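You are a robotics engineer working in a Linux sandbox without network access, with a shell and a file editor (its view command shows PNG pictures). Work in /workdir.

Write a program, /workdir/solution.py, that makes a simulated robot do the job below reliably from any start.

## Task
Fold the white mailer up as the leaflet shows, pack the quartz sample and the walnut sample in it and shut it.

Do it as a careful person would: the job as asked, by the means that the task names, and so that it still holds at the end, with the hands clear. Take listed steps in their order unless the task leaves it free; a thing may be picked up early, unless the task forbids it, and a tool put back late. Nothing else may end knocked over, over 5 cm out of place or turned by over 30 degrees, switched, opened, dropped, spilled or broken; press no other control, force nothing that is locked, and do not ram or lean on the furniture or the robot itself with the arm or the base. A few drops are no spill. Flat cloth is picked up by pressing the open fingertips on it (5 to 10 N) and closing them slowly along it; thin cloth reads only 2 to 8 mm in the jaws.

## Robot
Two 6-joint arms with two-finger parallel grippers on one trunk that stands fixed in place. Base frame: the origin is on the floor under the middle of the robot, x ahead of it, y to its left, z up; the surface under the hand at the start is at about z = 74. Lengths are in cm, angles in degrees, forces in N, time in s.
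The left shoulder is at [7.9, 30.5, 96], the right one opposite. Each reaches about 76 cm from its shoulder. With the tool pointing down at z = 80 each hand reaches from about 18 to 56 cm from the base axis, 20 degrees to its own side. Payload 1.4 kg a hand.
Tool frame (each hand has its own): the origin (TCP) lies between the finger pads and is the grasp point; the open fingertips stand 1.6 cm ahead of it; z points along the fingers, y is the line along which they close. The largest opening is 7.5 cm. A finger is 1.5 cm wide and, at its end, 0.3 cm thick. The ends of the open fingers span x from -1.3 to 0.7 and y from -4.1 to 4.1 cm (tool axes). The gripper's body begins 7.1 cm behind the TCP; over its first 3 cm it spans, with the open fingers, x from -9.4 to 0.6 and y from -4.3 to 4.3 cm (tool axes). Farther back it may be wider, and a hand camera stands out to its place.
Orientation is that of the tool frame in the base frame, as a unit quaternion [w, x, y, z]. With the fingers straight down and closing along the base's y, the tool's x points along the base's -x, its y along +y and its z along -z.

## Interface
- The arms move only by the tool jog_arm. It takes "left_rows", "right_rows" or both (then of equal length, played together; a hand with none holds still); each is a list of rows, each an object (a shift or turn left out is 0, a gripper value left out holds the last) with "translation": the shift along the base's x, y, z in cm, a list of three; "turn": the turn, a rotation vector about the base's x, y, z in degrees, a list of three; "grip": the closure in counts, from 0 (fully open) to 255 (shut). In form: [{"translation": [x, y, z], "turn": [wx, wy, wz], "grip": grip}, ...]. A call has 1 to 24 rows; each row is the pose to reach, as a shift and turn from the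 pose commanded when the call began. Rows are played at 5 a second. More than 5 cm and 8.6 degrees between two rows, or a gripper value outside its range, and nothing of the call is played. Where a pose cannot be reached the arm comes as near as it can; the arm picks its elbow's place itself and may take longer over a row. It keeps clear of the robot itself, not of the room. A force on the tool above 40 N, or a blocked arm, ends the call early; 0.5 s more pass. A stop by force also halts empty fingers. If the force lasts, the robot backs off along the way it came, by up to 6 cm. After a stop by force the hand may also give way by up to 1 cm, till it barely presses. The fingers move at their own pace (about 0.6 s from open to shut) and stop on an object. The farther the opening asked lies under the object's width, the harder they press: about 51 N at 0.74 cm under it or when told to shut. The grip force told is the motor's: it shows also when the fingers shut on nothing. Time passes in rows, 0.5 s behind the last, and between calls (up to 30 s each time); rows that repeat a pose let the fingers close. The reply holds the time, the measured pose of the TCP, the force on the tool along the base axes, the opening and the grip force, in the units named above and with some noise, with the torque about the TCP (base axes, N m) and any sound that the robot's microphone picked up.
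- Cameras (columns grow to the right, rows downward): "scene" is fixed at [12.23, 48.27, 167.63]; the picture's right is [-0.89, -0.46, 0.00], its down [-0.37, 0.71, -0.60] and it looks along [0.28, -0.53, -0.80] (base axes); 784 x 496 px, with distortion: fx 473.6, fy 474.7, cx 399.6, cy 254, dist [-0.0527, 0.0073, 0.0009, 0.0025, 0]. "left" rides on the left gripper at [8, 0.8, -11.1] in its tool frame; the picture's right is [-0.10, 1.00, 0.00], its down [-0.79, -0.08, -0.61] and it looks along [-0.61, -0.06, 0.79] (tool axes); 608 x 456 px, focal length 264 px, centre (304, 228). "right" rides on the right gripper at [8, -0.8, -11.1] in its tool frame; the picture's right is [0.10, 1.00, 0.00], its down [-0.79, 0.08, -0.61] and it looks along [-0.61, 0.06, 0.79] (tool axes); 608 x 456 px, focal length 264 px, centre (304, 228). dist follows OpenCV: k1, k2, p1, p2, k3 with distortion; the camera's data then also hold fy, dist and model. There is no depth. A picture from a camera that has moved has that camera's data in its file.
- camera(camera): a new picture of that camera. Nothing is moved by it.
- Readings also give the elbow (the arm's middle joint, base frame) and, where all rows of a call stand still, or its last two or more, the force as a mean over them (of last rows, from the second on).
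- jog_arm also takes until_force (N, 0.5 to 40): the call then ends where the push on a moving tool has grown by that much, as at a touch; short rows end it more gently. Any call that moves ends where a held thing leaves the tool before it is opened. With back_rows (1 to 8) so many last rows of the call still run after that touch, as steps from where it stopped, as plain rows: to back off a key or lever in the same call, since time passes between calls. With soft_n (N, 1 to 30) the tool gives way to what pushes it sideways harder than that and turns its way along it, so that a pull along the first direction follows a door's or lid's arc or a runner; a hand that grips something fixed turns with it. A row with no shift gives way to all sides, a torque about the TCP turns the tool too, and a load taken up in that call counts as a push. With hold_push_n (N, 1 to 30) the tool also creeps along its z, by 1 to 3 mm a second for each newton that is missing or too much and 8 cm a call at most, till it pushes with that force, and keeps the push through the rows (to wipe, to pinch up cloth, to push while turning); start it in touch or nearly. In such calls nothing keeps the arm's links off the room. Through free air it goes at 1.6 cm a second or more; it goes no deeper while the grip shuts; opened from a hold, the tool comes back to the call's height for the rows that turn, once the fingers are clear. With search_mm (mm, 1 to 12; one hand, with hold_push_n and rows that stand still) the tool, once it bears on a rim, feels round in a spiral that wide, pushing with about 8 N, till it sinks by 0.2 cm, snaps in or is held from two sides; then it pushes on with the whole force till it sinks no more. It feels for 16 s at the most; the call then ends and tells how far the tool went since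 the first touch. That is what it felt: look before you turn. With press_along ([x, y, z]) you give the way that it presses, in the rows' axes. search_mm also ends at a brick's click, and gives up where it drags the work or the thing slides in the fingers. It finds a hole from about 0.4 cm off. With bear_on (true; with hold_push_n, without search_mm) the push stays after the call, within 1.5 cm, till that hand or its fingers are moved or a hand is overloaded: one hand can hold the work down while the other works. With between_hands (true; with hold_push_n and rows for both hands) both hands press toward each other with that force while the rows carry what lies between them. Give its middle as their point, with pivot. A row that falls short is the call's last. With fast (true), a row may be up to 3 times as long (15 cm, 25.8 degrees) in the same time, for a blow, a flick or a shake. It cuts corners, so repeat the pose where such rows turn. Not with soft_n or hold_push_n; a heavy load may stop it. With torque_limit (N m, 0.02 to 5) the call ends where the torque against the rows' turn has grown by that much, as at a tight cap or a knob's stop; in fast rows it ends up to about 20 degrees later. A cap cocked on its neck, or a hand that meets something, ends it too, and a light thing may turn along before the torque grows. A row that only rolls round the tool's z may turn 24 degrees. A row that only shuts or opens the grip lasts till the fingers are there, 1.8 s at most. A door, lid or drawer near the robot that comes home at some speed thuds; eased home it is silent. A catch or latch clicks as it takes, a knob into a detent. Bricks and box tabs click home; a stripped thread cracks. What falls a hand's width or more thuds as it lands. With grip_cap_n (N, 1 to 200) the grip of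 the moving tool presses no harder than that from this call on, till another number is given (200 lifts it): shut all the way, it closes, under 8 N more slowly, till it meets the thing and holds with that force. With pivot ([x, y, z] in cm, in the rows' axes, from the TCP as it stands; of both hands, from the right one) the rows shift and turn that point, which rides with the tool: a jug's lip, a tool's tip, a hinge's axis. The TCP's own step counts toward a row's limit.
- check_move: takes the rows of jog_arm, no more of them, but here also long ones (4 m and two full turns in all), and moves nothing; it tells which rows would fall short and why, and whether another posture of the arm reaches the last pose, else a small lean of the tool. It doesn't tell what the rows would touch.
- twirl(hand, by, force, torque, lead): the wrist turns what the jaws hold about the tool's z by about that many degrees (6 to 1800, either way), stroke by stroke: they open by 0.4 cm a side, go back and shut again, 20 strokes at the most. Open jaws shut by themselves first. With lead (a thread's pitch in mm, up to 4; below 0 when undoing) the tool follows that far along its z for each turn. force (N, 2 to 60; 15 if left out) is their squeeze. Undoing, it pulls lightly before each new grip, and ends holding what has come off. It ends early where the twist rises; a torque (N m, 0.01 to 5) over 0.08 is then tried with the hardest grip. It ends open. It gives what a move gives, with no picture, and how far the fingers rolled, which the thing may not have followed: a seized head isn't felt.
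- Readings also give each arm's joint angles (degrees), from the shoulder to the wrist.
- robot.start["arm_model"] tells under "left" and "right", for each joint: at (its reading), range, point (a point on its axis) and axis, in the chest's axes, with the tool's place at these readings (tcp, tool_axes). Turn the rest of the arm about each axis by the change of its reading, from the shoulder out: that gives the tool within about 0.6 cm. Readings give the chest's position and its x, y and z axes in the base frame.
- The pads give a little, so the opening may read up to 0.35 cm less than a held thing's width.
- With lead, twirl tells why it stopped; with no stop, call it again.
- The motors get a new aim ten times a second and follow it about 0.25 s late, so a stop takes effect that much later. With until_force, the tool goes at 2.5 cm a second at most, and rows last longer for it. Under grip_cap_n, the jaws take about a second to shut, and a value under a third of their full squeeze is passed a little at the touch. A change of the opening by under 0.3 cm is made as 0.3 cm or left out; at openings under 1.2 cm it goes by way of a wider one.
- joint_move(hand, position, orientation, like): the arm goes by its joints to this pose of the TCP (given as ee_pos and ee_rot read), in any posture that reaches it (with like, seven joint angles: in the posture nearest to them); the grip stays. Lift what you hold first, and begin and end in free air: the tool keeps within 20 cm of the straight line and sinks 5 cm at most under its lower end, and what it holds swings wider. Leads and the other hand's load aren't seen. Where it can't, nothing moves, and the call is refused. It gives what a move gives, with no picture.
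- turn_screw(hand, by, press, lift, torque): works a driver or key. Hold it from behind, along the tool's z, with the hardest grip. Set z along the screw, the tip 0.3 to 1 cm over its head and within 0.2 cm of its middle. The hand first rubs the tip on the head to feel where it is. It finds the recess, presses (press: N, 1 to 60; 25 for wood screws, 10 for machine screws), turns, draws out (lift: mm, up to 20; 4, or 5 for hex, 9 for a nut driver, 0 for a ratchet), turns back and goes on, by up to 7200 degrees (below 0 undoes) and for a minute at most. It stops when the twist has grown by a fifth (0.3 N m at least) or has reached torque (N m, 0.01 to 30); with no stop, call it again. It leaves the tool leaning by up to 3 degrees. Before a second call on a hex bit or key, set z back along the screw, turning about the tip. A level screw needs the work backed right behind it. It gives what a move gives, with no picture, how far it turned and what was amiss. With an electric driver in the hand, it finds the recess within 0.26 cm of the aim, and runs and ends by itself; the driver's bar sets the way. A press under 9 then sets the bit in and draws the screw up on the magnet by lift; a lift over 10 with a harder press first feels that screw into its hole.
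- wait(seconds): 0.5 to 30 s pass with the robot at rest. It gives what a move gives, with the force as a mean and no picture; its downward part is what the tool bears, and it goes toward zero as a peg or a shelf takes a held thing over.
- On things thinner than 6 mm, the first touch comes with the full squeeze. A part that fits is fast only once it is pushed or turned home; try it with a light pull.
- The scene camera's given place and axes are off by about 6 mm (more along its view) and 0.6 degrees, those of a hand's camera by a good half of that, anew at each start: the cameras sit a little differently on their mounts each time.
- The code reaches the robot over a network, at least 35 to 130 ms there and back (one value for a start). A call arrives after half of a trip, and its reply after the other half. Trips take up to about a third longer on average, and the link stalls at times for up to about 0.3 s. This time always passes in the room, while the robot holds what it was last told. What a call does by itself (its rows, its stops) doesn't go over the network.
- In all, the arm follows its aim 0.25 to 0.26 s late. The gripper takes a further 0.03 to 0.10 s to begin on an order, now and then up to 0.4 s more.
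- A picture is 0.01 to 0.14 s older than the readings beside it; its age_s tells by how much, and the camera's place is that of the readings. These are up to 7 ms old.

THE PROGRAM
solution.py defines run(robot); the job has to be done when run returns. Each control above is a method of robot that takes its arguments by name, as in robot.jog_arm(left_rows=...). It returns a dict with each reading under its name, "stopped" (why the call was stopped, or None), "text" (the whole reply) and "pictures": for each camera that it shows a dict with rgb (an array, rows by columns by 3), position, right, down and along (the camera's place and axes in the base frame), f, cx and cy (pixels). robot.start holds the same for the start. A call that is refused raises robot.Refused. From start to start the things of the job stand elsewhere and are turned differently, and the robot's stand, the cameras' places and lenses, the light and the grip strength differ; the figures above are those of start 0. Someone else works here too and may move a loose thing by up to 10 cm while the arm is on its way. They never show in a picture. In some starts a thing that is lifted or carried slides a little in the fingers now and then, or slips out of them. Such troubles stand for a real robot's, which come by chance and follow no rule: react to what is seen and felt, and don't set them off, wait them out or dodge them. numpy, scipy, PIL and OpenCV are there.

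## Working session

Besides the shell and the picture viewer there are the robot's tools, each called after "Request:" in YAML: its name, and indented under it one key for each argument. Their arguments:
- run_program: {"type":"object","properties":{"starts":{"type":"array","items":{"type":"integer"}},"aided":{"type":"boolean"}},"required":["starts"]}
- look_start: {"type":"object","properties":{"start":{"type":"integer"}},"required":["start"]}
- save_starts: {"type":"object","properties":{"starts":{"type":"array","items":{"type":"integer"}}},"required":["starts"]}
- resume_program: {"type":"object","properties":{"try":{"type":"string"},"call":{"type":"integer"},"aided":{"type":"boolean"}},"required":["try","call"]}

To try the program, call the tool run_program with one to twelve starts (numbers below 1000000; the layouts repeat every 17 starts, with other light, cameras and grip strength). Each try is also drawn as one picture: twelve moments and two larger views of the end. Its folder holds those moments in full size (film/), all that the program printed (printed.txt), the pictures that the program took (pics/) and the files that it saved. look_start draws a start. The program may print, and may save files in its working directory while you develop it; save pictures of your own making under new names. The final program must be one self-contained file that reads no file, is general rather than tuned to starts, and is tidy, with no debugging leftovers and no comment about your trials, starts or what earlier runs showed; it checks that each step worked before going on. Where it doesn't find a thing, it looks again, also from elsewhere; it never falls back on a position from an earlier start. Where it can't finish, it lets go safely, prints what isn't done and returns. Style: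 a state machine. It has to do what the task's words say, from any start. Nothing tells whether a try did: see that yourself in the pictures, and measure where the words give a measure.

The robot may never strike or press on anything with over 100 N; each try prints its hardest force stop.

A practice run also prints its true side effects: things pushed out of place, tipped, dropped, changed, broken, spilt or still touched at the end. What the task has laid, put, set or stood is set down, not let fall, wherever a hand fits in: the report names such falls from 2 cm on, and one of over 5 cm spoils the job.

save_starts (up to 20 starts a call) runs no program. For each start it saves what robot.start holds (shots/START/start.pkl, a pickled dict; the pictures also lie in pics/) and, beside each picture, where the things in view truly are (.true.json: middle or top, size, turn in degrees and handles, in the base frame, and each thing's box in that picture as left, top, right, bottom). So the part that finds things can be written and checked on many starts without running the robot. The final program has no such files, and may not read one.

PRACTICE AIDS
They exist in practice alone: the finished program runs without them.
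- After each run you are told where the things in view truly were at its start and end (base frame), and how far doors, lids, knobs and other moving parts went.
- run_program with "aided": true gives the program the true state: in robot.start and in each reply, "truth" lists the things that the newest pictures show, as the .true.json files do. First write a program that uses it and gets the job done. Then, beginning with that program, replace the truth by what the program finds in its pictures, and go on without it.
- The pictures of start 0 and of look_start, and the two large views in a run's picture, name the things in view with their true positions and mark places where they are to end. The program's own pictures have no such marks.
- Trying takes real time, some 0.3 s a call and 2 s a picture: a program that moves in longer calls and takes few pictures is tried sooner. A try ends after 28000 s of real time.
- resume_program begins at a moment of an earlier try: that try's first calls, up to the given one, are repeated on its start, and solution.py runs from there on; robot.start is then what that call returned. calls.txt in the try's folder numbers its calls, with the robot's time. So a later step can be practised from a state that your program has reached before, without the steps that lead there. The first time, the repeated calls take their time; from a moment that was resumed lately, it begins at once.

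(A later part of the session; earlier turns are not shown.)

```bash
cd /workdir; cat src/50_rig.py src/60_job.py
```

```text
# ------------------------------------------------------------------ moving

SHUT, OPEN = 0.0, 7.5


class Setback(Exception):
    """A step did not go as it should."""


def quaternion_axes(quaternion):
    w, *vector = unit(quaternion)
    size = np.linalg.norm(vector)
    return rotation(np.array(vector) / (size + 1e-12) * math.degrees(2 * math.atan2(size, w)))


class Rig:
    """Moves the hands to true poses, whatever their readings' errors, and takes pictures."""

    def __init__(self, robot):
        self.robot = robot
        self.reply = robot.start
        self.calibration = Calibration()
        self.command = {hand: self.reading(hand) for hand in HANDS}
        self.target = {hand: self.tool(hand) for hand in HANDS}
        self.jaws = {hand: OPEN for hand in HANDS}
        self.holding = set()
        self.heard = []
        self.woods = {camera: [wood_blueness(robot.start['pictures'][camera]['rgb'])] for camera in CAMERAS}

    def recalibrate(self, calibration):
        self.calibration = calibration
        self.target = {hand: self.tool(hand) for hand in HANDS}

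    def arm(self, hand):
        return self.calibration.arms[hand]

    def reading(self, hand):
        return pose(self.reply[hand + '_ee_pos'], quaternion_axes(self.reply[hand + '_ee_rot']))

    def joints(self, hand):
        return solve_joints(SHOULDER[hand], self.reading(hand))

    def tool(self, hand):
        return self.arm(hand).tool(self.joints(hand))

    def strain(self, hand):
        """How far the fingertips are told to go beyond where they are."""
        return carry(self.target[hand], TIP) - carry(self.tool(hand), TIP)

    def opening(self, hand):
        return self.reply[hand + '_opening']

    def force(self, hand):
        return np.array(self.reply[hand + '_contact_force'], float)

    def as_command(self, hand, tool):
        return link_frames(SHOULDER[hand], self.arm(hand).joints(tool))[6]

    def as_row(self, hand, command, opening):
        start = self.command[hand]
        return {'translation': (command[:3, 3] - start[:3, 3]).tolist(),
                'turn': rotation_vector(command[:3, :3] @ start[:3, :3].T).tolist(),
                'grip': int(round(255 * (1 - opening / OPEN)))}

    def reachable(self, hand, path):
        """How many poses of a path the robot would take a hand through before it falls short."""
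        rows = [self.as_row(hand, self.as_command(hand, tool), self.jaws[hand]) for tool in path]
        short = re.search(r'would fall short: rows? (\d+)', self.robot.check_move(**{hand + '_rows': rows})['text'])
        return int(short[1]) - 1 if short else len(path)

    def move(self, paths, jaws=None, step=3.0, turn=7.5, rest=0, **options):
        """Take the hands through their lists of poses together; False if that was cut short.

        jaws gives for a hand its opening, or one for each pose."""
        jaws = jaws or {}
        paths = {hand: [self.target[hand]] for hand in jaws if hand not in paths} | paths
        count = max(map(len, paths.values()))
        paths = {hand: [self.target[hand], *path] + path[-1:] * (count - len(path)) for hand, path in paths.items()}
        widths = {hand: np.broadcast_to(jaws.get(hand, self.jaws[hand]), count) for hand in paths}
        rows = {hand: [] for hand in paths}
        for k in range(count):
            gaps = np.array([apart(path[k], path[k + 1]) for path in paths.values()])
            parts = max(1, math.ceil((gaps / (step, turn)).max() - 1e-3))
            for hand, path in paths.items():
                before = widths[hand][max(k - 1, 0)]
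                rows[hand] += [(between(path[k], path[k + 1], share), before + share * (widths[hand][k] - before))
                               for share in np.arange(1, parts + 1) / parts]
        rows = {hand: row + row[-1:] * rest for hand, row in rows.items()}
        total = len(next(iter(rows.values())))
        return all(self.jog({hand: row[k:k + 22] for hand, row in rows.items()}, options) for k in range(0, total, 22))

    def jog(self, rows, options):
        commands = {hand: [self.as_command(hand, tool) for tool, _ in row] for hand, row in rows.items()}
        lead = max((np.array(apart(self.command[h], commands[h][0])) / (4.9, 8.4)).max() for h in rows)
        arguments = {}
        for hand, row in rows.items():
            start = self.command[hand]
            extra = [between(start, commands[hand][0], k / math.ceil(lead)) for k in range(1, math.ceil(lead))]
            widths = [row[0][1]] * len(extra) + [width for _, width in row]
            arguments[hand + '_rows'] = [self.as_row(hand, *aim) for aim in zip(extra + commands[hand], widths)]
        self.reply = self.robot.jog_arm(**arguments, **options)
        self.heard += re.findall(r'\w+', self.reply.get('heard', ''))
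        cut_short = bool(self.reply['stopped']) or any('reach' in key for key in self.reply)
        brushed = re.search(r'row (\d+) \((\w+) hand\): the held thing left', self.reply['stopped'] or '')
        for hand, row in rows.items():
            self.command[hand], (self.target[hand], self.jaws[hand]) = commands[hand][-1], row[-1]
            if cut_short:
                self.command[hand], self.target[hand] = self.reading(hand), self.tool(hand)
        if brushed and brushed[2] not in self.holding:
            done = max(0, int(brushed[1]) - 1 - len(extra))
            return self.jog({hand: row[done:] for hand, row in rows.items()}, options)
        return not cut_short

    def wait(self, seconds):
        self.reply = self.robot.wait(seconds=seconds)

    def look(self, camera):
        return self.view(camera, self.robot.camera(camera=camera)['pictures'][camera])

    def view(self, camera, picture):
        joints, openings = ({hand: read(hand) for hand in HANDS} for read in (self.joints, self.opening))
        self.woods[camera].append(wood_blueness(picture['rgb']))
        return View(camera, picture, joints, openings, np.percentile(self.woods[camera], 35)).place(self.calibration)


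# ------------------------------------------------------------------ the job

EYE, SIGHT = np.array([8, 0, -11.1]), unit((-0.36, 0, 0.93))
BEARINGS = ((90, 110, 70, 130, 160), (150, 170, 130), (55, 70, 40))


def leaning(toward, lean, camera):
    """The tool's axes with its wrist leaning toward one heading and its camera on the side of another."""
    c, s = cos_sin(lean)
    return axes_from(-c * Z - s * heading(toward), heading(camera))


def moved(tool, shift):
    return pose(tool[:3, 3] + shift, tool[:3, :3])


def raised(tool, height):
    return moved(tool, height * Z)


def withdrawn(tool, distance):
    return tool @ pose(-distance * Z)


class Stance:
    """Poses of a hand, given in the mailer's frame, mirrored in x if asked, with heights above its underside."""

    def __init__(self, mailer, mirror=1):
        self.origin = carry(mailer.frame, -Z * CARD / 2)
        self.axes = mailer.frame[:3, :3] * (mirror, 1, 1)

    def point(self, place):
        return self.origin + self.axes @ place

    def local(self, point):
        return self.axes.T @ (point - self.origin)

    def hand(self, tip, lean=(0, 0), camera=180):
        """The fingertips at tip, the wrist leaning toward +x and +y by lean, the camera on the side of that heading."""
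        axes = axes_from(-self.axes @ [*np.tan(np.radians(lean)), 1], self.axes @ heading(camera))
        return pose(self.point(tip) - axes @ TIP, axes)


def by_finger(tool, opening, side):
    """The pose of open jaws whose finger toward side stands where the tool's shut fingers stood."""
    return tool @ pose(-np.sign(tool[:3, 1] @ side) * opening / 2 * Y)


def behind(angle, radius, gap=0.45):
    """Where, across a crease and above the bench, a fingertip pushes its flap to this angle."""
    c, s = cos_sin(angle)
    return radius * c + gap * s, CARD / 2 + radius * s - gap * c


class Worker:
    """What is known of the bench, and the motions and looks that all steps share."""

    def __init__(self, robot):
        self.rig = Rig(robot)
        self.mailer = None
        self.edge = None
        self.clutter = distance_map(GRID[..., 0] > 57)
        self.samples = {}
        self.packed = []
        self.locked = set()
        self.exacting = False
        self.lookouts = itertools.cycle([[(38, 40), (40, 14)], [(32, 44), (46, 28)], [(44, 44), (32, 24)]])
        self.holding = self.rig.holding

    def room(self, hand, mailer=None):
        rig, mate = self.rig, other(hand)
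        return Room(rig.arm(hand), rig.opening(hand), rig.arm(mate).balls(rig.joints(mate), rig.opening(mate)),
                    mailer or self.mailer, self.samples.values(), self.clutter)

    def merit(self, hand, path, mailer=None, fingers=False):
        """How roomy a list of poses is, for the joints and for the arm; the fingers count only if asked."""
        postures = [self.rig.arm(hand).joints(tool) for tool in path]
        return min(min(map(joint_margin, postures)) / 4, self.room(hand, mailer).clearance(postures, fingers).min())

    def go(self, hand, tool, opening=None):
        """Bring a hand to a pose by a clear way."""
        rig, room = self.rig, self.room(hand)
        opening = rig.jaws[hand] if opening is None else opening
        room.opening = max(room.opening, opening)
        goal = room.arm.joints(tool)
        way = joint_margin(goal) > 0 and (room.way(rig.joints(hand), goal, 2.0) or room.way(rig.joints(hand), goal, 0.8))
        if not way:
            raise Setback(f'the {hand} hand finds no clear way')
        path = [room.arm.tool(joints) for a, b in zip(way, way[1:])
                for joints in np.linspace(a, b, int(joint_span(a, b) / 6) + 2)[1:]]
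        self.move({hand: path}, {hand: opening}, step=4, rest=1)

    def move(self, paths, jaws=None, **options):
        if not self.rig.move(paths, jaws, **options):
            raise Setback('a move was cut short')

    def grip_on(self, hand, panel='front'):
        """For a hand that pinches a panel, the function that gives its pose for each state of the mailer."""
        grip = inverse(self.mailer.frames()[panel]) @ self.rig.tool(hand)
        grip = pose(grip[:3, 3] * (1, 1, 0), axes_from(grip[:3, 2] * (1, 1, 0), grip[:3, 0] * (1, 1, 0)))
        return lambda mailer, angle: mailer.folded({panel: angle}).frames()[panel] @ grip

    def bear_down(self, hand, tool, newtons):
        """Aim a hand deeper and deeper below a pose till it presses that hard; the depth that this took."""
        self.move({hand: [tool]}, rest=2)
        free = self.rig.force(hand)[2]
        for depth in np.arange(0.4, 1.5, 0.2):
            self.move({hand: [raised(tool, -depth)]}, rest=2)
            if self.rig.force(hand)[2] - free > newtons - 2:
                break
        return depth

    def feel_down(self, hand):
        """Lower a hand till it touches something; the height of its fingertips above the bench."""
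        def height():
            return carry(self.rig.tool(hand), TIP)[2] - BENCH
        self.rig.move({hand: [raised(self.rig.tool(hand), -height())]}, step=0.4, until_force=9)
        return height()

    def let_go(self, hand, opening=3.0, distance=5.0):
        self.holding.discard(hand)
        self.move({}, {hand: opening}, rest=2)
        self.move({hand: [withdrawn(self.rig.target[hand], distance)]}, step=1.5)

    def park(self, hand):
        side = OWN_SIDE[hand]
        self.go(hand, pose((26, side * 44, 94), leaning(0, 0, 180 + side * 35)))

    def overlook(self, hand, point, opening=None, bearings=BEARINGS[0]):
        """Hold a hand above its side of the bench, its camera toward a point."""
        side, tools = OWN_SIDE[hand], []
        for lean, bearing, far in itertools.product((15, 25, 5, 38, 50), bearings, (34, 30, 38)):
            axes = leaning(side * bearing, lean, side * bearing)
            tools.append(pose(point - far * axes @ SIGHT - axes @ EYE, axes))
        tools = [tool for tool in tools if self.rig.arm(hand).joints(tool)[2] > BENT_ELBOW] or tools
        self.go(hand, max(tools, key=lambda tool: min(2.5, self.merit(hand, [tool], fingers=True))), opening)

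    def look(self):
        return [self.rig.look(camera) for camera in CAMERAS]

    def survey(self, creases=None, hands=HANDS):
        """Observe the mailer with the free hands held above it, if need be from other sides."""
        for bearings in BEARINGS:
            for hand in hands:
                if hand not in self.holding:
                    self.overlook(hand, self.mailer.centre + 3 * Z, bearings=bearings)
            try:
                return self.observe(self.look(), creases)
            except Setback:
                if bearings is BEARINGS[-1]:
                    raise

    def observe(self, views, creases=None, guesses=None):
        """Fit the mailer to pictures, and search round its place if it is not there.

        creases names those that may have changed, singly or in groups, each with the angles that are worth a try."""
        creases = {(names,) if names in PANELS else names: angles for names, angles in (creases or {}).items()}
        spread = {name: 8.0 if name in sum(creases, ()) else 1.0 * (abs(angle) > 5)
                  for name, angle in self.mailer.angles.items()}

        def best_of(mailers, **options):
            box = HELD if guesses and self.holding else ON_BENCH
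            return max((Fit(views, mailer, self.rig.calibration, box, spread, **options) for mailer in mailers),
                       key=lambda fit: fit.score)

        def refined(mailers):
            fit = best_of(mailers)
            for names, angles in creases.items():
                angles = angles or fit.mailer.angles[names[0]] + np.array([-7, 7])
                fit = best_of([fit.mailer] + [fit.mailer.folded(dict.fromkeys(names, angle)) for angle in angles])
            return fit
        fit = refined(guesses or [self.mailer.level()])
        for yaws in ((0,), (-40, -20, 20, 40)):
            if fit.share() < 0.5 and not self.holding:
                around = [self.mailer.level().moved(shifted((x, y, 0, 0, 0, yaw)))
                          for x, y, yaw in itertools.product(range(-10, 11, 4), range(-10, 11, 4), yaws)]
                fit = max(fit, refined([best_of(around, reaches=(30, 20, 12, 6)).mailer]), key=lambda fit: fit.score)
        self.fit = fit  # dev
        self.trace('seen')
        if fit.share() < 0.42:
            raise Setback('the mailer does not look as it should')
        self.mailer = fit.mailer

    def confirm(self):
        """Make sure, just before touching it, that the mailer is still where it was."""
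        before = self.mailer
        self.observe(self.look())
        if not self.lies_at(before, 1, 4):
            raise Setback('the mailer is no longer where it was')
        self.mailer = before

    def lies_at(self, place, distance, angle):
        return bool((np.array(apart(self.mailer.level().frame, place.level().frame)) < (distance, angle)).all())


class Explorer(Worker):
    """Finds what is on the bench, and the robot's own errors."""

    def look_round(self, spots):
        views = []
        for x, y in spots:
            for hand in HANDS:
                self.overlook(hand, np.array([x, OWN_SIDE[hand] * y, BENCH]), OPEN)
            views += [self.rig.look(hand) for hand in HANDS]
        return views

    def covered(self):
        """The cells of the map on and just round the mailer."""
        return distance_map(footprint(self.mailer.outlines().values())) < 1.5

    def viewpoints(self, hand, count):
        """Roomy poses, as unlike as may be, from which a hand's camera sees the blank past its fingers."""
        random, room, postures = np.random.default_rng(1), self.room(hand), []
        for _ in range(900):
            axes = leaning(random.uniform(0, 360), random.uniform(0, 60), random.uniform(0, 360))
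            sight = axes @ SIGHT
            tool = pose(carry(self.mailer.frame, 2 * Y) - sight * random.uniform(23, 30) - axes @ EYE, axes)
            joints = room.arm.joints(tool)
            if sight[2] < -0.55 and joint_margin(joints) > 8 and joints[2] > BENT_ELBOW and room.clearance([joints])[0] > 3.5:
                postures.append(joints)
        if len(postures) <= count:
            raise Setback(f'the {hand} hand cannot look at the blank')
        spread, chosen = np.array(postures) * (2, 1, 1, 1, 2, 0.5), [0]
        while len(chosen) <= count:
            chosen.append(int(np.linalg.norm(spread[:, None] - spread[chosen], axis=2).min(1).argmax()))
        return [room.arm.tool(postures[k]) for k in sorted(chosen[1:], key=lambda k: postures[k][5])]

    def calibrate(self):
        """Learn the errors of joints and cameras from pictures of the flat blank."""
        rig, views = self.rig, []
        self.park(HANDS[1])
        for hand in HANDS:
            for tool in self.viewpoints(hand, 8):
                self.go(hand, tool, OPEN)
                rig.wait(0.5)
                views.append(rig.look(hand))
            self.park(hand)
        views.append(rig.look('scene'))
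        fit = fit_calibration(views)
        self.fit = fit  # dev
        self.trace('seen')
        if fit.share() < 0.75:
            raise Setback('the pictures of the blank do not agree')
        self.mailer = fit.mailer
        rig.recalibrate(fit.calibration)
        return views

    def samples_in(self, views):
        """The samples that pictures show on the open bench."""
        off_bench = (GRID[..., 0] < self.edge + 0.5) | (GRID[..., 0] > 75) | (np.abs(GRID[..., 1]) > 66)
        views = [view.without(self.mailer.outlines().values()) for view in views]
        return find_samples(views, (self.clutter < 3) | off_bench)

    def explore(self):
        spots = next(self.lookouts)
        views = self.look_round(spots) + [self.rig.look('scene')]
        self.mailer = find_blank(views)
        self.clutter = distance_map(find_clutter(views, self.covered()))
        more = self.calibrate()
        views = [view.place(self.rig.calibration) for view in views]
        self.clutter = distance_map(find_clutter(views + more, self.covered()))
        self.edge = find_edge([view for view in views + more if view.camera in HANDS], self.covered())
        if self.edge is None:
            raise Setback("the bench's edge does not show")
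        self.note_samples(views)

    def note_samples(self, views):
        """Share out the samples that are not yet packed between the hands, looking from elsewhere if one is missing."""
        hands = [hand for hand in HANDS if hand not in self.packed]
        for _ in range(3):
            found = self.samples_in(views)[:len(hands)]
            if len(found) == len(hands):
                self.samples = dict(zip(hands, sorted(found, key=lambda frame: -frame[1, 3])))
                self.trace(f'samples {[(f[:2, 3], round(yaw_of(f))) for f in self.samples.values()]} edge {self.edge:.1f}', ())
                return
            views = self.look_round(next(self.lookouts)) + [self.rig.look('scene')]
        raise Setback('a sample is not to be seen')
```

```bash
cd /workdir; cat src/61_slide.py src/62_samples.py src/65_drag.py
```

```text
HOLD_R = 3.4


class Slider(Worker):
    """Moves the box about by its raised front wall."""

    def wall_grasp(self, side, x, lean, camera):
        """A pose of jaws round the front wall, from above."""
        angle = self.mailer.angles['front']
        y, z = behind(angle, HOLD_R + (len(self.packed) > 1), 0)
        return Stance(self.mailer, side).hand((x, -FLOOR_Y - y, z), (lean, angle - 90), camera)

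    def pinch_wall(self, hand, tool):
        self.go(hand, withdrawn(tool, 5), 3.5)
        self.confirm()
        self.move({hand: [tool]}, step=1.2)
        self.move({}, {hand: SHUT}, rest=3)
        if self.rig.opening(hand) < 0.1:
            raise Setback('the jaws have missed the front wall')
        self.holding.add(hand)
        return self.grip_on(hand)

    def slide_box(self, goal):
        """Slide the box by its front wall to the goal, with a new hold where the wrist runs out of play."""
        for _ in range(6):
            if self.lies_at(goal, *((0.6, 2.5) if self.exacting else (1.3, 5))):
                return
            start, self.exacting = self.mailer, False
            boxes = [Mailer(between(start.frame, goal.frame, share), start.angles) for share in np.linspace(0, 1, 19)]
            plans = []
            for hand, x, lean, camera in itertools.product(HANDS, (-2.8, 2.8), (0, -20, 20, -35, 35), (0, 180)):
                tools = [box.frame @ inverse(start.frame) @ self.wall_grasp(1, x, lean, camera) for box in boxes]
                merits = [min(self.merit(hand, [tool], box), joint_margin(self.rig.arm(hand).joints(withdrawn(tool, 5))))
                          for tool, box in zip(tools, boxes)]
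                count = next((k for k, merit in enumerate(merits) if merit < 1), len(merits))
                plans.append((count + min(merits[:count] + [3]) / 4 - abs(lean) / 100, count, hand, tools[0]))
            _, count, hand, tool = max(plans, key=lambda plan: plan[0])
            if count < 3:
                break
            grip = self.pinch_wall(hand, tool)
            self.move({hand: [grip(box, start.angles['front']) for box in boxes[:count]]}, rest=2)
            self.mailer = boxes[count - 1]
            self.let_go(hand)
            self.survey({'front': (), 'back': ()})
        raise Setback('the box will not slide into place')


class Packer(Explorer, Slider):
    """Moves the samples: first out of the way, later into the box."""

    @staticmethod
    def sample_grasps(frame):
        """Poses of jaws round a sample, the upright ones first."""
        grasps = []
        for lean, flip in itertools.product((0, 10, -10, 20, -20, 30, -30, 45, -45), (1, -1)):
            c, s = cos_sin(lean)
            axes = axes_from(frame[:3, :3] @ (s, 0, -c), flip * frame[:3, 0])
            grasps.append(pose(carry(frame, (0, 0, -0.5)) - axes @ TIP, axes))
        return grasps

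    def holds_sample(self, hand):
        return self.rig.jaws[hand] == SHUT and abs(self.rig.opening(hand) - SAMPLE[1]) < 0.5

    def pick_up(self, hand, plan):
        """Take a hand's sample, after a look from just above it; the way on that plan gives for it."""
        for _ in range(4):
            expected = self.samples[hand]
            self.go(hand, raised(plan(hand, expected)[0], 7), OPEN)
            near = [frame for frame in self.samples_in([self.rig.look(hand)]) if apart(frame, expected)[0] < 13]
            if not near:
                self.note_samples(self.look_round(next(self.lookouts)))
                continue
            self.samples[hand] = near[0]
            way = plan(hand, near[0])
            distance, angle = apart(raised(way[0], 7), self.rig.target[hand])
            if distance < 2.5 and angle < 15:
                break
        else:
            raise Setback('a sample does not stay in sight')
        self.move({hand: [raised(way[0], 3), way[0]]}, step=1.5)
        self.move({}, {hand: SHUT}, rest=3)
        self.trace('taken', [hand])
        if not self.holds_sample(hand):
            raise Setback('the jaws have missed a sample')
        self.holding.add(hand)
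        return way

    def set_down(self, hand, way, opening):
        """Carry a sample along a way and let go at its end; if that is blocked, put it back."""
        rig, start = self.rig, self.samples[hand]
        arrived = rig.move({hand: way[1:-1]}, step=2, rest=1) and self.holds_sample(hand)
        arrived = arrived and rig.move({hand: [raised(way[-1], 0.5), raised(way[-1], -0.1)]}, step=1, rest=2)
        self.trace('down', [hand])
        self.samples[hand] = rig.tool(hand) @ inverse(way[0]) @ start
        self.samples[hand][2, 3] = BENCH + SAMPLE[2] / 2
        if not self.holds_sample(hand):
            raise Setback('a sample has slipped from the jaws')
        if not arrived:
            reached = int(np.argmin([apart(tool, rig.tool(hand))[0] for tool in way]))
            self.samples[hand] = start
            self.move({hand: way[max(reached - 1, 0)::-1]}, step=2, rest=1)
            raise Setback("a sample's way is blocked")
        self.holding.discard(hand)
        self.move({}, {hand: opening}, rest=2)

    def way_aside(self, hand, frame):
        """The best grasp of a sample, and its way to the hand's end of the bench, beside where the wrist will pass."""
        plans, x = [], self.edge + 27 if hand == 'left' and self.edge < 25 else max(self.edge + 9, 30)
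        for grasp, yaw in itertools.product(self.sample_grasps(frame), range(-180, 180, 30)):
            if abs(wrap(yaw - yaw_of(frame))) < 100:
                spot = pose((x, OWN_SIDE[hand] * 50, frame[2, 3]), rotation(Z * yaw))
                leave = spot @ inverse(frame) @ grasp
                merit = min(3, self.merit(hand, [raised(grasp, 7), grasp, leave, raised(leave, 7)]))
                plans.append((merit - apart(grasp, leave)[1] / 100 - abs(spot[1, 0]), grasp, leave))
        _, grasp, leave = max(plans, key=lambda plan: plan[0])
        return [grasp, raised(grasp, 1), raised(leave, 1), leave]

    def clear_samples(self):
        """Move the samples out of the blank's sweep."""
        for hand in HANDS:
            if OWN_SIDE[hand] * self.samples[hand][1, 3] < 44:
                way = self.pick_up(hand, self.way_aside)
                self.set_down(hand, way, OPEN)
                self.move({hand: [raised(way[-1], 7)]})

    def way_in(self, hand, frame):
        """The best grasp of a sample, and its way: low round the lid's wing, over the side wall and down."""
        box, out, plans = self.mailer.level().frame, -OWN_SIDE[hand], []
        level, over = CARD / 2 + SAMPLE[2] * (len(self.packed) + 0.5), WALL + SAMPLE[2] / 2 + 1.3
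        for grasp, yaw, wide in itertools.product(self.sample_grasps(frame), (0, 180), (20, 23)):
            stops = [(out * wide, 12, 2), (out * wide, 1, 2), (out * 17, -1, 2), (out * 17, -1, over),
                     (0, -1, over), (0, -0.3, over - 1), (0, -0.3, level)]
            way = [grasp, raised(grasp, 1)] + [box @ pose(stop, rotation(Z * yaw)) @ inverse(frame) @ grasp for stop in stops]
            turn = apart(grasp, way[-1])[1]
            if turn < 150:
                merit = min(1.0, self.merit(hand, [raised(grasp, 7), *way[1:], between(way[2], way[3], 0.6)]))
                plans.append((merit - turn / 500 - wide / 30, way))
        self.trace(f'plan {max(p[0] for p in plans):.2f}', ())
        return max(plans, key=lambda plan: plan[0])[1]

    def has_fallen_in(self, hand):
        """Brush a sample that has slipped near the box off the side wall, and feel whether it then lies inside."""
        def above(x):
            frames = [self.mailer.level().frame @ pose((x, -1, WALL + 1), rotation(Z * yaw)) for yaw in (0, 180)]
            return [grasp for frame in frames for grasp in self.sample_grasps(frame)]
        if apart(self.samples[hand], self.mailer.frame)[0] > 16:
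            return False
        out = -OWN_SIDE[hand]
        sweep = max(zip(above(out * 16), above(out * 4)), key=lambda path: min(1.0, self.merit(hand, path)))
        self.go(hand, sweep[0], 3.0)
        self.move({hand: [sweep[1]]}, step=1)
        self.survey()
        self.go(hand, max(above(0), key=lambda tool: min(1.0, self.merit(hand, [tool, raised(tool, -5)]))), 3.0)
        start, height = self.rig.target[hand], self.feel_down(hand)
        self.move({hand: [start]}, step=1.5)
        self.trace(f'felt {height:.1f}')
        return height > CARD + SAMPLE[2] * (len(self.packed) + 0.4)

    def pack_samples(self):
        for hand in HANDS:
            if hand in self.packed:
                continue
            if not self.has_fallen_in(hand):
                self.slide_box(Mailer.lying(max(41, self.edge + 14.5), -3 * OWN_SIDE[hand], -90 + 38 * OWN_SIDE[hand]))
                self.park(other(hand))
                way = self.pick_up(hand, self.way_in)
                self.set_down(hand, way, SAMPLE[1] + 0.7)
                self.move({hand: [raised(way[-1], 1), way[-2], raised(way[-3], 1), raised(way[-4], 1)]}, step=1.5)
                self.survey()
                if (np.abs(carry(inverse(self.mailer.frame), self.samples[hand][:3, 3])[:2]) > (5, 3)).any():
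                    raise Setback('a sample has come down beside the box')
            self.packed.append(hand)
            del self.samples[hand]


BLANK_MIDDLE = np.array([0, 5.0, 0])
PRESS_SPOTS = np.array([(x, y, 0.0) for x, y in both_halves(
    [(4, -9.3), (12, -8.6), (13.2, -3), (13.2, 3), (19.5, -2), (19.5, 2), (12, 8.6), (11.2, 17.8), (4, 19), (3.5, 25.5)])])
CREEP = 1.15


class Dragger(Worker):
    """Slides the flat blank about under two fingertips."""

    def drag_blank(self):
        """Slide the blank to the open middle of the bench, turn it there, and slide a side flap out over the edge."""
        goal = Mailer.lying(self.edge + 11.7, np.interp(self.edge, (21, 22, 32), (18, 14, 11)), 181)
        clearing = np.array([max(38, self.edge + 13), 7, goal.centre[2]])
        for _ in range(12):
            for hand in HANDS:
                self.overlook(hand, carry(self.mailer.frame, BLANK_MIDDLE))
            views = self.look()
            self.observe(views, guesses=[self.mailer.level(), Mailer(find_blank(views).frame, self.mailer.angles)])
            middle, turn = carry(self.mailer.frame, BLANK_MIDDLE), wrap(goal.yaw - self.mailer.yaw)
            shift = carry(goal.frame, BLANK_MIDDLE) - middle
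            if abs(goal.centre[0] - self.mailer.centre[0]) < 1.1 and abs(shift[1]) < 2.5 and abs(turn) < 5:
                return
            if abs(turn) > 25:
                shift = clearing - middle
                turn = turn if np.linalg.norm(shift) < 8 else 0
            shift = shift * 16 / max(16.0, np.linalg.norm(shift))
            turn = np.clip(turn, -52, 52)
            self.stroke(middle, CREEP * shift, CREEP * turn)
            self.mailer = Mailer(pose(shift) @ turned(Z, middle, turn) @ self.mailer.frame, self.mailer.angles)
        raise Setback('the blank will not slide into place')

    def stroke_path(self, hand, middle, shift, turn):
        """The way of one hand's fingertips, on a flap well out to its side."""
        ideal, plans = middle + 16 * OWN_SIDE[hand] * heading(90 - turn / 2), []
        flat = PRESS_SPOTS[((PRESS_SPOTS[:, 1] < FLOOR_Y) | (self.mailer.angles['back'] < 8))
                           & ((PRESS_SPOTS[:, 1] > -FLOOR_Y) | (self.mailer.angles['front'] < 8))]
        for spot in sorted(carry(self.mailer.frame, flat), key=lambda p: np.linalg.norm(p - ideal))[:5]:
            tips = [carry(turned(Z, middle, share * turn), spot) + share * shift for share in np.linspace(0, 1, 6)]
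            for lean in (12, 25, 40):
                path = []
                for tip in tips:
                    toward = math.degrees(math.atan2(*(SHOULDER[hand][:3, 3] - tip)[1::-1]))
                    axes = leaning(toward - 25 * OWN_SIDE[hand], lean, toward)
                    path.append(pose((*tip[:2], BENCH - 0.2) - axes @ TIP, axes))
                inside = min(tip[0] for tip in tips) - self.edge - 1
                plans.append((min(2.0, inside, self.merit(hand, path)), path))
        return max(plans, key=lambda plan: plan[0])[1]

    def stroke(self, middle, shift, turn):
        """Press two fingertips on the blank and lead them on, aiming beyond by as much as the arms give way."""
        rig, paths = self.rig, {}
        for hand in HANDS:
            paths[hand] = self.stroke_path(hand, middle, shift, turn)
            self.go(hand, raised(paths[hand][0], 3), SHUT)
        self.move({hand: [raised(path[0], 1.2), path[0], path[0]] for hand, path in paths.items()}, step=1)
        self.trace('pressed')
        going = rig.move({hand: path[1:] for hand, path in paths.items()}, step=1.5)
        for _ in range(4):
            short = {hand: (carry(path[-1], TIP) - carry(rig.tool(hand), TIP)) * (1, 1, 0) for hand, path in paths.items()}
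            self.trace(f'short {list(short.values())}')
            if not going or max(map(np.linalg.norm, short.values())) < 0.7:
                break
            if max(np.linalg.norm(rig.strain(hand)) for hand in HANDS) > 5:
                break
            going = rig.move({hand: [moved(rig.target[hand], short[hand])] for hand in HANDS}, step=0.6, rest=1)
        ends = {hand: moved(rig.target[hand], -rig.strain(hand) * (1, 1, 0)) for hand in HANDS}
        self.move({hand: [raised(end, 0.3), raised(end, 1), raised(end, 3)] for hand, end in ends.items()}, step=1.2)
```

```bash
cd /workdir; cat src/70_walls.py src/75_sides.py
```

```text
PINCH_X, PINCH_R = 1.5, 3.0
PUSH_X, PUSH_R, FORK = 2.2, 4.8, 5.0
TILT, LOW, SWING = 17, 26, 96
SKEW = turned(-Y, TIP, 11)


class WallFolder(Slider):
    """Raises the back and front walls while a side flap points at the robot and the lid to its right."""

    def crosswise(self):
        """The stance with x away from the robot."""
        return Stance(self.mailer.level(), -1)

    @staticmethod
    def jaws_round_front(mailer, radius):
        """The left jaws' pose round the front wall, so far from its crease."""
        at = Stance(Mailer(mailer.frames()['front']), -1)
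        return at.hand((PINCH_X, -FLOOR_Y - radius, -0.6 + (radius - PINCH_R) * 0.15), (0, -68)) @ SKEW

    def tip_blank(self):
        """Press the side flap down as far beyond the bench's edge as the robot allows, so that the blank tips up."""
        at, flat = self.crosswise(), self.mailer
        pivot = at.local((self.edge, flat.centre[1], BENCH))[0]

        def tipped(tilt):
            return Mailer(turned(-Y, np.array([self.edge, 0, BENCH]), tilt) @ flat.frame, {**flat.angles, 'outer+': -7})

        def press(lever, height):
            tip = (pivot - lever + max(0.0, height - 0.7) * 0.7, 3, height)
            return at.hand(tip, (35, 12) if self.edge < 21 else (20, 24), 90)
        levers = np.linspace(1.3, min(3.7, pivot + 15.7), 12)
        self.go('left', self.jaws_round_front(tipped(TILT), 10), 4.0)
        self.go('right', press(levers[0], 2.5), SHUT)
        count = self.rig.reachable('right', [press(lever, height) for lever in levers for height in (0.7, -1.2)])
        lever = levers[max(0, count // 2 - 2)]
        self.trace(f'*lever {lever:.1f} {count}', ())
        self.confirm()
        self.holding.add('right')
        self.rig.move({'right': [press(lever, 0.7)]}, step=0.7)
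        depth = lever * math.tan(math.radians(TILT))
        for _ in range(6):
            self.rig.move({'right': [press(lever, -depth)]}, step=0.7, rest=2)
            self.observe(self.look(), guesses=[tipped(tilt) for tilt in range(4, 31, 4)])
            tilt = math.degrees(math.acos(min(1.0, self.mailer.frame[2, 2])))
            if 12.5 < tilt < 25:
                return [press(lever - 0.2, 0.7), press(lever - 0.2, 4)]
            depth = min(2.5, depth + (TILT - tilt) * lever * 0.018)
        raise Setback('the blank does not tip')

    def take_front(self):
        """Take the front wall by its faces."""
        at, flat, way_off = self.crosswise(), self.mailer, []
        if flat.angles['front'] < LOW:
            way_off = self.tip_blank()
        else:
            self.go('left', self.jaws_round_front(flat, 9), 3.0)
        self.move({'left': [self.jaws_round_front(self.mailer, radius) for radius in (9, PINCH_R)]}, step=1)
        self.move({}, {'left': SHUT}, rest=3)
        self.trace('pinched')
        if self.rig.opening('left') < 0.1:
            raise Setback('the jaws have missed the front wall')
        self.holding.add('left')
        if way_off:
            self.move({'right': way_off}, step=1.5)
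            self.holding.discard('right')
        c, s = cos_sin(LOW)
        low = at.hand((PINCH_X, -FLOOR_Y - PINCH_R * c, 0.3 + PINCH_R * s), (0, LOW - 90)) @ SKEW
        self.move({'left': [low]}, step=1, turn=4)
        self.see_held(flat)

    def see_held(self, place):
        """Observe the blank while its front wall is held low: the stiff crease may lift the floor a little."""
        self.mailer = place.folded({'front': LOW})
        self.overlook('right', place.centre)
        lifted = place.moved(turned(X, PANELS['back'].crease, -5))
        self.observe(self.look(), {'front': (), 'back': ()},
                     [self.mailer, lifted.folded({'front': LOW - 5, 'back': place.angles['back'] + 5})])

    def start_back(self):
        """Slide the blank clear of the robot and start the back wall's crease."""
        place = Mailer.lying(max(41.5, self.edge + 8.5), 12, 182)
        self.move({'left': [self.grip_on('left')(place, LOW)]}, step=1.5, turn=4, rest=1)
        self.see_held(place)
        for _ in range(3):
            if self.mailer.angles['back'] < 40:
                self.swing_floor()
        if self.mailer.angles['back'] < 40:
            raise Setback('the back wall has not taken its crease')

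    def swing_floor(self):
        """Pin the back wall to the bench and swing the floor up about their crease."""
        grip, place, at = self.grip_on('left'), self.mailer.level().folded({'back': 0}), self.crosswise()

        def swung(angle):
            return grip(place.moved(turned(X, PANELS['back'].crease, -angle)), max(3, LOW - angle))

        def pin(height):
            return at.hand((PINCH_X, FLOOR_Y + 1.8, height), (0, 45))
        top = next((a for a in range(SWING, 80, -3) if joint_margin(self.rig.arm('left').joints(swung(a))) > 5), 80)
        self.go('right', pin(2.5 + self.mailer.angles['back'] / 20), SHUT)
        self.move({'right': [pin(-1.0)]}, step=0.8, rest=1)
        self.trace('pinned')
        self.move({'left': [swung(angle) for angle in np.linspace(0, top, 22)]})
        self.rig.wait(6)
        self.trace(f'swung {top}')
        self.move({'left': [swung(angle) for angle in np.linspace(top, 50, 8)]})
        self.move({'right': [pin(0.5), pin(1.5), withdrawn(pin(2), 22)]})
        self.move({'left': [swung(angle) for angle in np.linspace(50, 0, 10)]})
        self.mailer = place.folded({'back': 48, 'front': LOW})
        self.observe(self.look(), {'back': (0, 20, 30, 40, 56), 'front': ()}, [self.mailer])

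    def push_pose(self, wall, angle, depth, opening=SHUT):
        """A fingertip behind a wall that stands at this angle; toward the end it bears down by depth."""
        at, way = self.crosswise(), PANELS[wall].outward[1]
        y, z = behind(angle, PUSH_R, np.interp(angle, (50, 145), (0.2 if opening else 0.35, -0.35)))
        tip = (PUSH_X, way * (FLOOR_Y + y), z - depth * np.interp(angle, (130, 145), (0, 1)))
        lean = np.interp(angle, (45, 100, 120, 145), (40, 40, 50, 35) if opening else (76, 70, 58, 38))
        return by_finger(at.hand(tip, (0, way * lean)), opening, at.axes[:, 1] * way)

    def crease_wall(self, wall, push, depth):
        """Push a wall over, a little farther each time, till it springs back to just short of upright."""
        for _ in range(5):
            if self.mailer.angles[wall] > 85:
                return
            push(depth)
            self.mailer = self.mailer.folded({wall: 84})
            self.survey({'front': (), 'back': (), wall: (20, 35, 50, 62, 74, 92)})
            if self.mailer.angles[wall] < 50:
                break
            depth += min(1.0, (87.5 - self.mailer.angles[wall]) * 0.15)
        raise Setback(f'the {wall} wall will not stay up')

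    def push_back(self, depth):
        """Push the back wall over; the front wall's crease, bent meanwhile, keeps the floor down."""
        grip, place = self.grip_on('left'), self.mailer.level().moved(pose(-0.3 * Z))
        angles = np.linspace(self.mailer.angles['back'] - 4, 145, 20)
        self.go('right', withdrawn(self.push_pose('back', angles[0], 0), 2), SHUT)
        self.move({'right': [self.push_pose('back', angle, depth) for angle in angles],
                   'left': [grip(place, np.interp(angle, (90, 125), (60, LOW))) for angle in angles]})
        self.rig.wait(7)
        self.trace('held')
        self.move({'right': [self.push_pose('back', angle, depth) for angle in np.linspace(145, 70, 12)]})
        self.mailer = self.mailer.level().folded({'front': LOW})

    def raise_back(self):
        self.crease_wall('back', self.push_back, 1.4)

    def start_front(self):
        """Turn the front wall up in the jaws, and let go of it."""
        grip, place = self.grip_on('left'), self.mailer.level().moved(pose(-0.2 * Z))
        self.park('right')
        self.move({'left': [grip(place, angle) for angle in np.linspace(LOW, 107, 18)]})
        self.rig.wait(6)
        self.move({'left': [grip(place, angle) for angle in np.linspace(107, 62, 8)]})
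        self.let_go('left')
        self.mailer = self.mailer.folded({'front': 60})
        self.survey({'front': (0, 20, 40, 52), 'back': ()})
        if self.mailer.angles['front'] < 35:
            raise Setback('the front wall has not taken its crease')

    def push_front(self, depth):
        """Bring the front wall upright in the jaws, open them and push on, against a finger behind the box."""
        at, rest = self.crosswise(), self.mailer.angles['front']

        def pinch(angle):
            y, z = behind(angle, PUSH_R, 0)
            return at.hand((PUSH_X, -FLOOR_Y - y, z), (0, angle - 90))

        def foot(angle):
            return at.hand((PUSH_X, FLOOR_Y + np.interp(angle, (100, 135), (0.1, -0.5)), 1.0), (0, 58))

        def sweep(angles):
            self.move({'left': [self.push_pose('front', angle, depth, FORK) for angle in angles],
                       'right': [foot(angle) for angle in angles]})
        self.go('right', withdrawn(foot(0), 2), SHUT)
        self.go('left', withdrawn(pinch(rest), 4), 3.0)
        self.confirm()
        self.move({'left': [pinch(rest)], 'right': [withdrawn(foot(0), 0.4)]}, step=1)
        self.move({}, {'left': SHUT}, rest=3)
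        self.move({'left': [raised(pinch(angle), -0.2) for angle in np.linspace(rest, 100, 8)], 'right': [foot(0)]})
        self.trace('upright')
        widths = np.linspace(0.5, FORK, 6)
        self.move({'left': [by_finger(pinch(100), width, -at.axes[:, 1]) for width in widths]}, {'left': widths})
        self.move({'left': [self.push_pose('front', 100, 0, FORK)]}, turn=4)
        sweep(np.linspace(100, 145, 12))
        self.rig.wait(7)
        self.trace('held')
        sweep(np.linspace(145, 70, 12))
        self.move({hand: [withdrawn(self.rig.target[hand], 5)] for hand in HANDS})

    def raise_front(self):
        self.slide_box(Mailer.lying(max(41.5, self.edge + 8.5), 10.5, 182))
        self.crease_wall('front', self.push_front, 1.0)


WORKER = {1: 'right', -1: 'left'}
HOLD_X, EAR_R = -2.8, 4.3
ROLL_X, ROLL_LEAN = 20.5, 28


def side_creases(side):
    return tuple(name + SIDES[side] for name in ('outer', 'rim', 'inner'))


class SideFolder(Slider):
    """Makes the side walls while the front wall faces the robot: one hand holds that wall, the other folds."""

    def face_front(self, y):
        self.slide_box(Mailer.lying(max(37.0, self.edge + 7), y, -90))

    def hold(self, side):
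        """Hold the box down by its front wall, leaning away from one side; the hand's pose for a lift of that side."""
        hand, place = WORKER[-side], self.mailer
        grip = self.pinch_wall(hand, self.wall_grasp(side, HOLD_X, -35, 180))
        self.held_at, self.held_place = carry(grip(place, 88), TIP), place

        def holder(tilt):
            tilted = place.moved(turned(-side * Y, -side * FLOOR_X * X, tilt))
            return raised(grip(tilted, 88), -depth * max(0.0, 1 - tilt / 3))
        depth = self.bear_down(hand, grip(place, 88), 15)
        self.holder = holder

    def held_box(self, hand):
        """The box where the hand that holds it has taken it."""
        shift = carry(self.rig.tool(hand), TIP) - self.held_at
        return Mailer(moved(self.held_place.frame, shift * (1, 1, 0)), self.mailer.angles)

    def unhold(self, side):
        hand = WORKER[-side]
        self.move({hand: [moved(self.rig.target[hand], -self.rig.strain(hand))]}, step=0.5)
        self.let_go(hand)

    def fold_ear(self, side, wall):
        """Push an ear round from the side, the back one from under the lid's wing."""
        at, hand, way = Stance(self.mailer, side), WORKER[side], PANELS[wall].outward[1]
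        lean, height, swing, end = {'back': (58, 2.6, (-8, -42), 146), 'front': (45, 3.3, (-10, 8), 138)}[wall]
        crease_y = FLOOR_Y + behind(self.mailer.angles[wall], height, 0)[0]

        def push(angle):
            (c, s), gap = cos_sin(angle), np.interp(angle, (0, 150), (0.7, -0.3))
            back = at.axes @ heading(np.interp(angle, (20, 150), swing))
            back = back * cos_sin(lean)[1] + Z * cos_sin(lean)[0]
            axes = axes_from(-back, -Z if wall == 'front' else np.cross(back, Z) * side)
            tip = (EAR_X + EAR_R * c + gap * s, way * (crease_y - EAR_R * s + gap * c), height)
            return pose(at.point(tip) - axes @ TIP, axes)
        name = f'{wall} ear{SIDES[side]}'
        start = self.mailer.angles[name] - 30
        self.go(hand, push(start), SHUT)
        self.move({hand: [push(angle) for angle in np.linspace(start, end, 34)]})
        self.rig.wait(6)
        self.trace('held')
        self.move({hand: [push(angle) for angle in np.linspace(end, 70, 10)] + [withdrawn(push(70), 3)]})
        self.mailer = self.mailer.folded({name: 85})

    def fold_ears(self):
        for hand in HANDS:
            self.park(hand)
        for side, tag in SIDES.items():
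            for _ in range(4):
                walls = [wall for wall in ('back', 'front') if self.mailer.angles[f'{wall} ear{tag}'] < 72]
                if not walls:
                    break
                self.face_front(4)
                self.hold(side)
                for wall in walls:
                    self.fold_ear(side, wall)
                self.unhold(side)
                self.survey({'front': (), 'back': (), **{f'{wall} ear{tag}': (0, 45, 65) for wall in walls}})
            else:
                raise Setback('an ear will not stay in')

    def stand_back_wall(self, side):
        """Nudge the back wall upright from behind, so that its ears lie low enough for the rims."""
        at, hand = Stance(self.mailer, side), WORKER[side]

        def push(angle):
            y, z = behind(angle, 5.0, 0.15)
            return at.hand((8.0, FLOOR_Y + y, z), (45, lean), -90) @ pose(-0.6 * X)
        for lean in (12, 8, 4):
            if joint_margin(self.rig.arm(hand).joints(push(60))) > 6:
                break
        self.go(hand, push(60), SHUT)
        self.move({hand: [push(angle) for angle in np.linspace(60, 91, 10)]}, rest=3)
        self.trace('nudged')
        self.move({hand: [push(angle) for angle in np.linspace(91, 65, 8)]})
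        self.mailer = self.mailer.folded({'back': 87})

    def roll_side(self, side):
        """Get under the side flap, raise it and roll its inner wall over the ears."""
        at, hand, mate = Stance(self.mailer, side), WORKER[side], WORKER[-side]

        def contact(outer, bend, gap=0.2):
            frames = Mailer(pose(Z * CARD / 2), {'outer+': outer, 'rim+': bend / 2, 'inner+': bend / 2}).frames()
            return carry(frames['inner+'], (np.interp(bend, (110, 150), (ROLL_X, 21.9)), 0, -gap))

        def jaws(upper, lean, opening):
            """The pose with the upper fingertip at a point."""
            (c, s), (forward, back) = cos_sin(lean), cos_sin(ROLL_LEAN)
            axes = axes_from(at.axes @ (-s * forward, back, -c * forward), at.axes @ (-s * back, -forward, -c * back))
            return pose(at.point(upper + opening / 2 * np.array([c, 0, -s])) - axes @ TIP, axes)

        def straddle(bend):
            """Jaws with one fingertip on the inner wall and one on the outer."""
            upper = contact(90, bend, 0.4)
            x, _, z = np.array([FLOOR_X + CARD / 2, 0, np.interp(bend, (56, 90, 155), (4.9, 4.4, 1.3))]) - upper
            lean = max(0.0, math.degrees(math.atan2(-z, x)))
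            push = np.interp(bend, (56, 120, 160), (0.3, 0.7, 0.3))
            return moved(jaws(upper, lean, math.hypot(x, z)), -push * at.axes[:, 0]), math.hypot(x, z)

        def play(steps, **options):
            self.move({hand: [tool for tool, _ in steps]}, {hand: [width for _, width in steps]}, **options)
        under = np.array([ROLL_X + 0.3, 0, 1.3])
        self.go(hand, jaws(under + 5 * X, 60, 0), SHUT)
        self.move({mate: [self.holder(tilt) for tilt in range(0, 12)]}, rest=1)
        self.move({hand: [jaws(under, 60, 0)]}, step=1)
        self.move({mate: [self.holder(tilt) for tilt in range(11, -1, -1)],
                   hand: [jaws(under + (contact(20, 12) - under) * share, 60, 0) for share in np.linspace(0, 1, 12)]})
        self.trace('lowered')
        at = Stance(self.held_box(mate), side)
        outers = np.linspace(20, 84, 22)
        play([(jaws(contact(outer, outer * 0.62), np.interp(outer, (60, 84), (60, 48)), width), width)
              for outer, width in zip(outers, np.interp(outers, (35, 55), (0, 5.6)))] + [straddle(56)], rest=1)
        self.rig.wait(3)
        self.trace('upright')
        play([straddle(bend) for bend in np.linspace(56, 120, 20)])
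        self.trace('bend 120')
        play([straddle(bend) for bend in np.linspace(120, 160, 20)])
        self.trace('bend 160')
        self.mailer = self.held_box(mate).folded(dict.fromkeys(side_creases(side), 90))

    def lock_side(self, side):
        """Pinch the double wall till its tabs stand over their slots, drag them in, and seat the rim."""
        rig, at, hand = self.rig, Stance(self.mailer, side), WORKER[side]

        def jaws(x, z):
            return at.hand((x, 0, z), (0, -ROLL_LEAN), -90)
        self.move({hand: [jaws(x, 1.25) for x in (8.9, 9.2, 9.5)]}, {hand: [2.0, 1.0, SHUT]}, rest=3)
        self.trace('pinched')
        middle = at.local(carry(rig.tool(hand), TIP))[0]
        for _ in range(6):
            self.move({hand: [jaws(middle, 1.3), jaws(middle, 2.0)]}, {hand: 1.6}, rest=1)
            self.move({}, {hand: SHUT}, rest=8, grip_cap_n=16)
            self.trace('light')
            for height in (1.2, 0.8, 0.4):
                going = rig.move({hand: [jaws(middle, height)]}, step=0.2, rest=1)
                self.trace('dragged')
                if not going or rig.heard.count('click') > 1:
                    break
            middle, _, height = at.local(carry(rig.tool(hand), TIP))
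            self.move({hand: [jaws(middle, height)]}, rest=2, grip_cap_n=200)
            if 'click' in rig.heard and rig.opening(hand) < 1.2:
                break
        self.move({hand: [rig.target[hand], jaws(middle, WALL + 1.6)]}, {hand: 2.5}, step=1.5)
        self.move({hand: [jaws(middle - 0.15, WALL + 1.6)]}, {hand: SHUT}, rest=2)
        self.trace('above')
        self.bear_down(hand, jaws(middle - 0.15, WALL + 0.4), 20)
        rig.wait(2)
        self.trace('seated')
        self.move({hand: [jaws(middle, WALL + 4)]})

    def make_sides(self):
        for side in (-1, 1):
            outer = 'outer' + SIDES[side]
            standing = self.mailer.angles[outer] > 80
            if standing and side in self.locked:
                continue
            self.locked.discard(side)
            self.face_front(4)
            self.hold(side)
            if standing:
                jaws = [Stance(self.mailer, side).hand((9.3, 0, z), (0, -ROLL_LEAN), -90) for z in (WALL + 3, 1.5)]
                self.go(WORKER[side], jaws[0], 4.0)
                self.move({WORKER[side]: jaws}, step=1)
            else:
                if not self.locked:
                    self.stand_back_wall(side)
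                self.rig.heard.clear()
                self.roll_side(side)
            self.lock_side(side)
            self.unhold(side)
            self.survey({'front': (), 'back': (), side_creases(side): (55,)})
            if self.mailer.angles[outer] < 80:
                raise Setback('a side wall has sprung open')
            if not standing and 'click' not in self.rig.heard:
                raise Setback('the tabs have not clicked home')
            self.locked.add(side)
            self.mailer = self.mailer.folded(dict.fromkeys(side_creases(side), 90))
```

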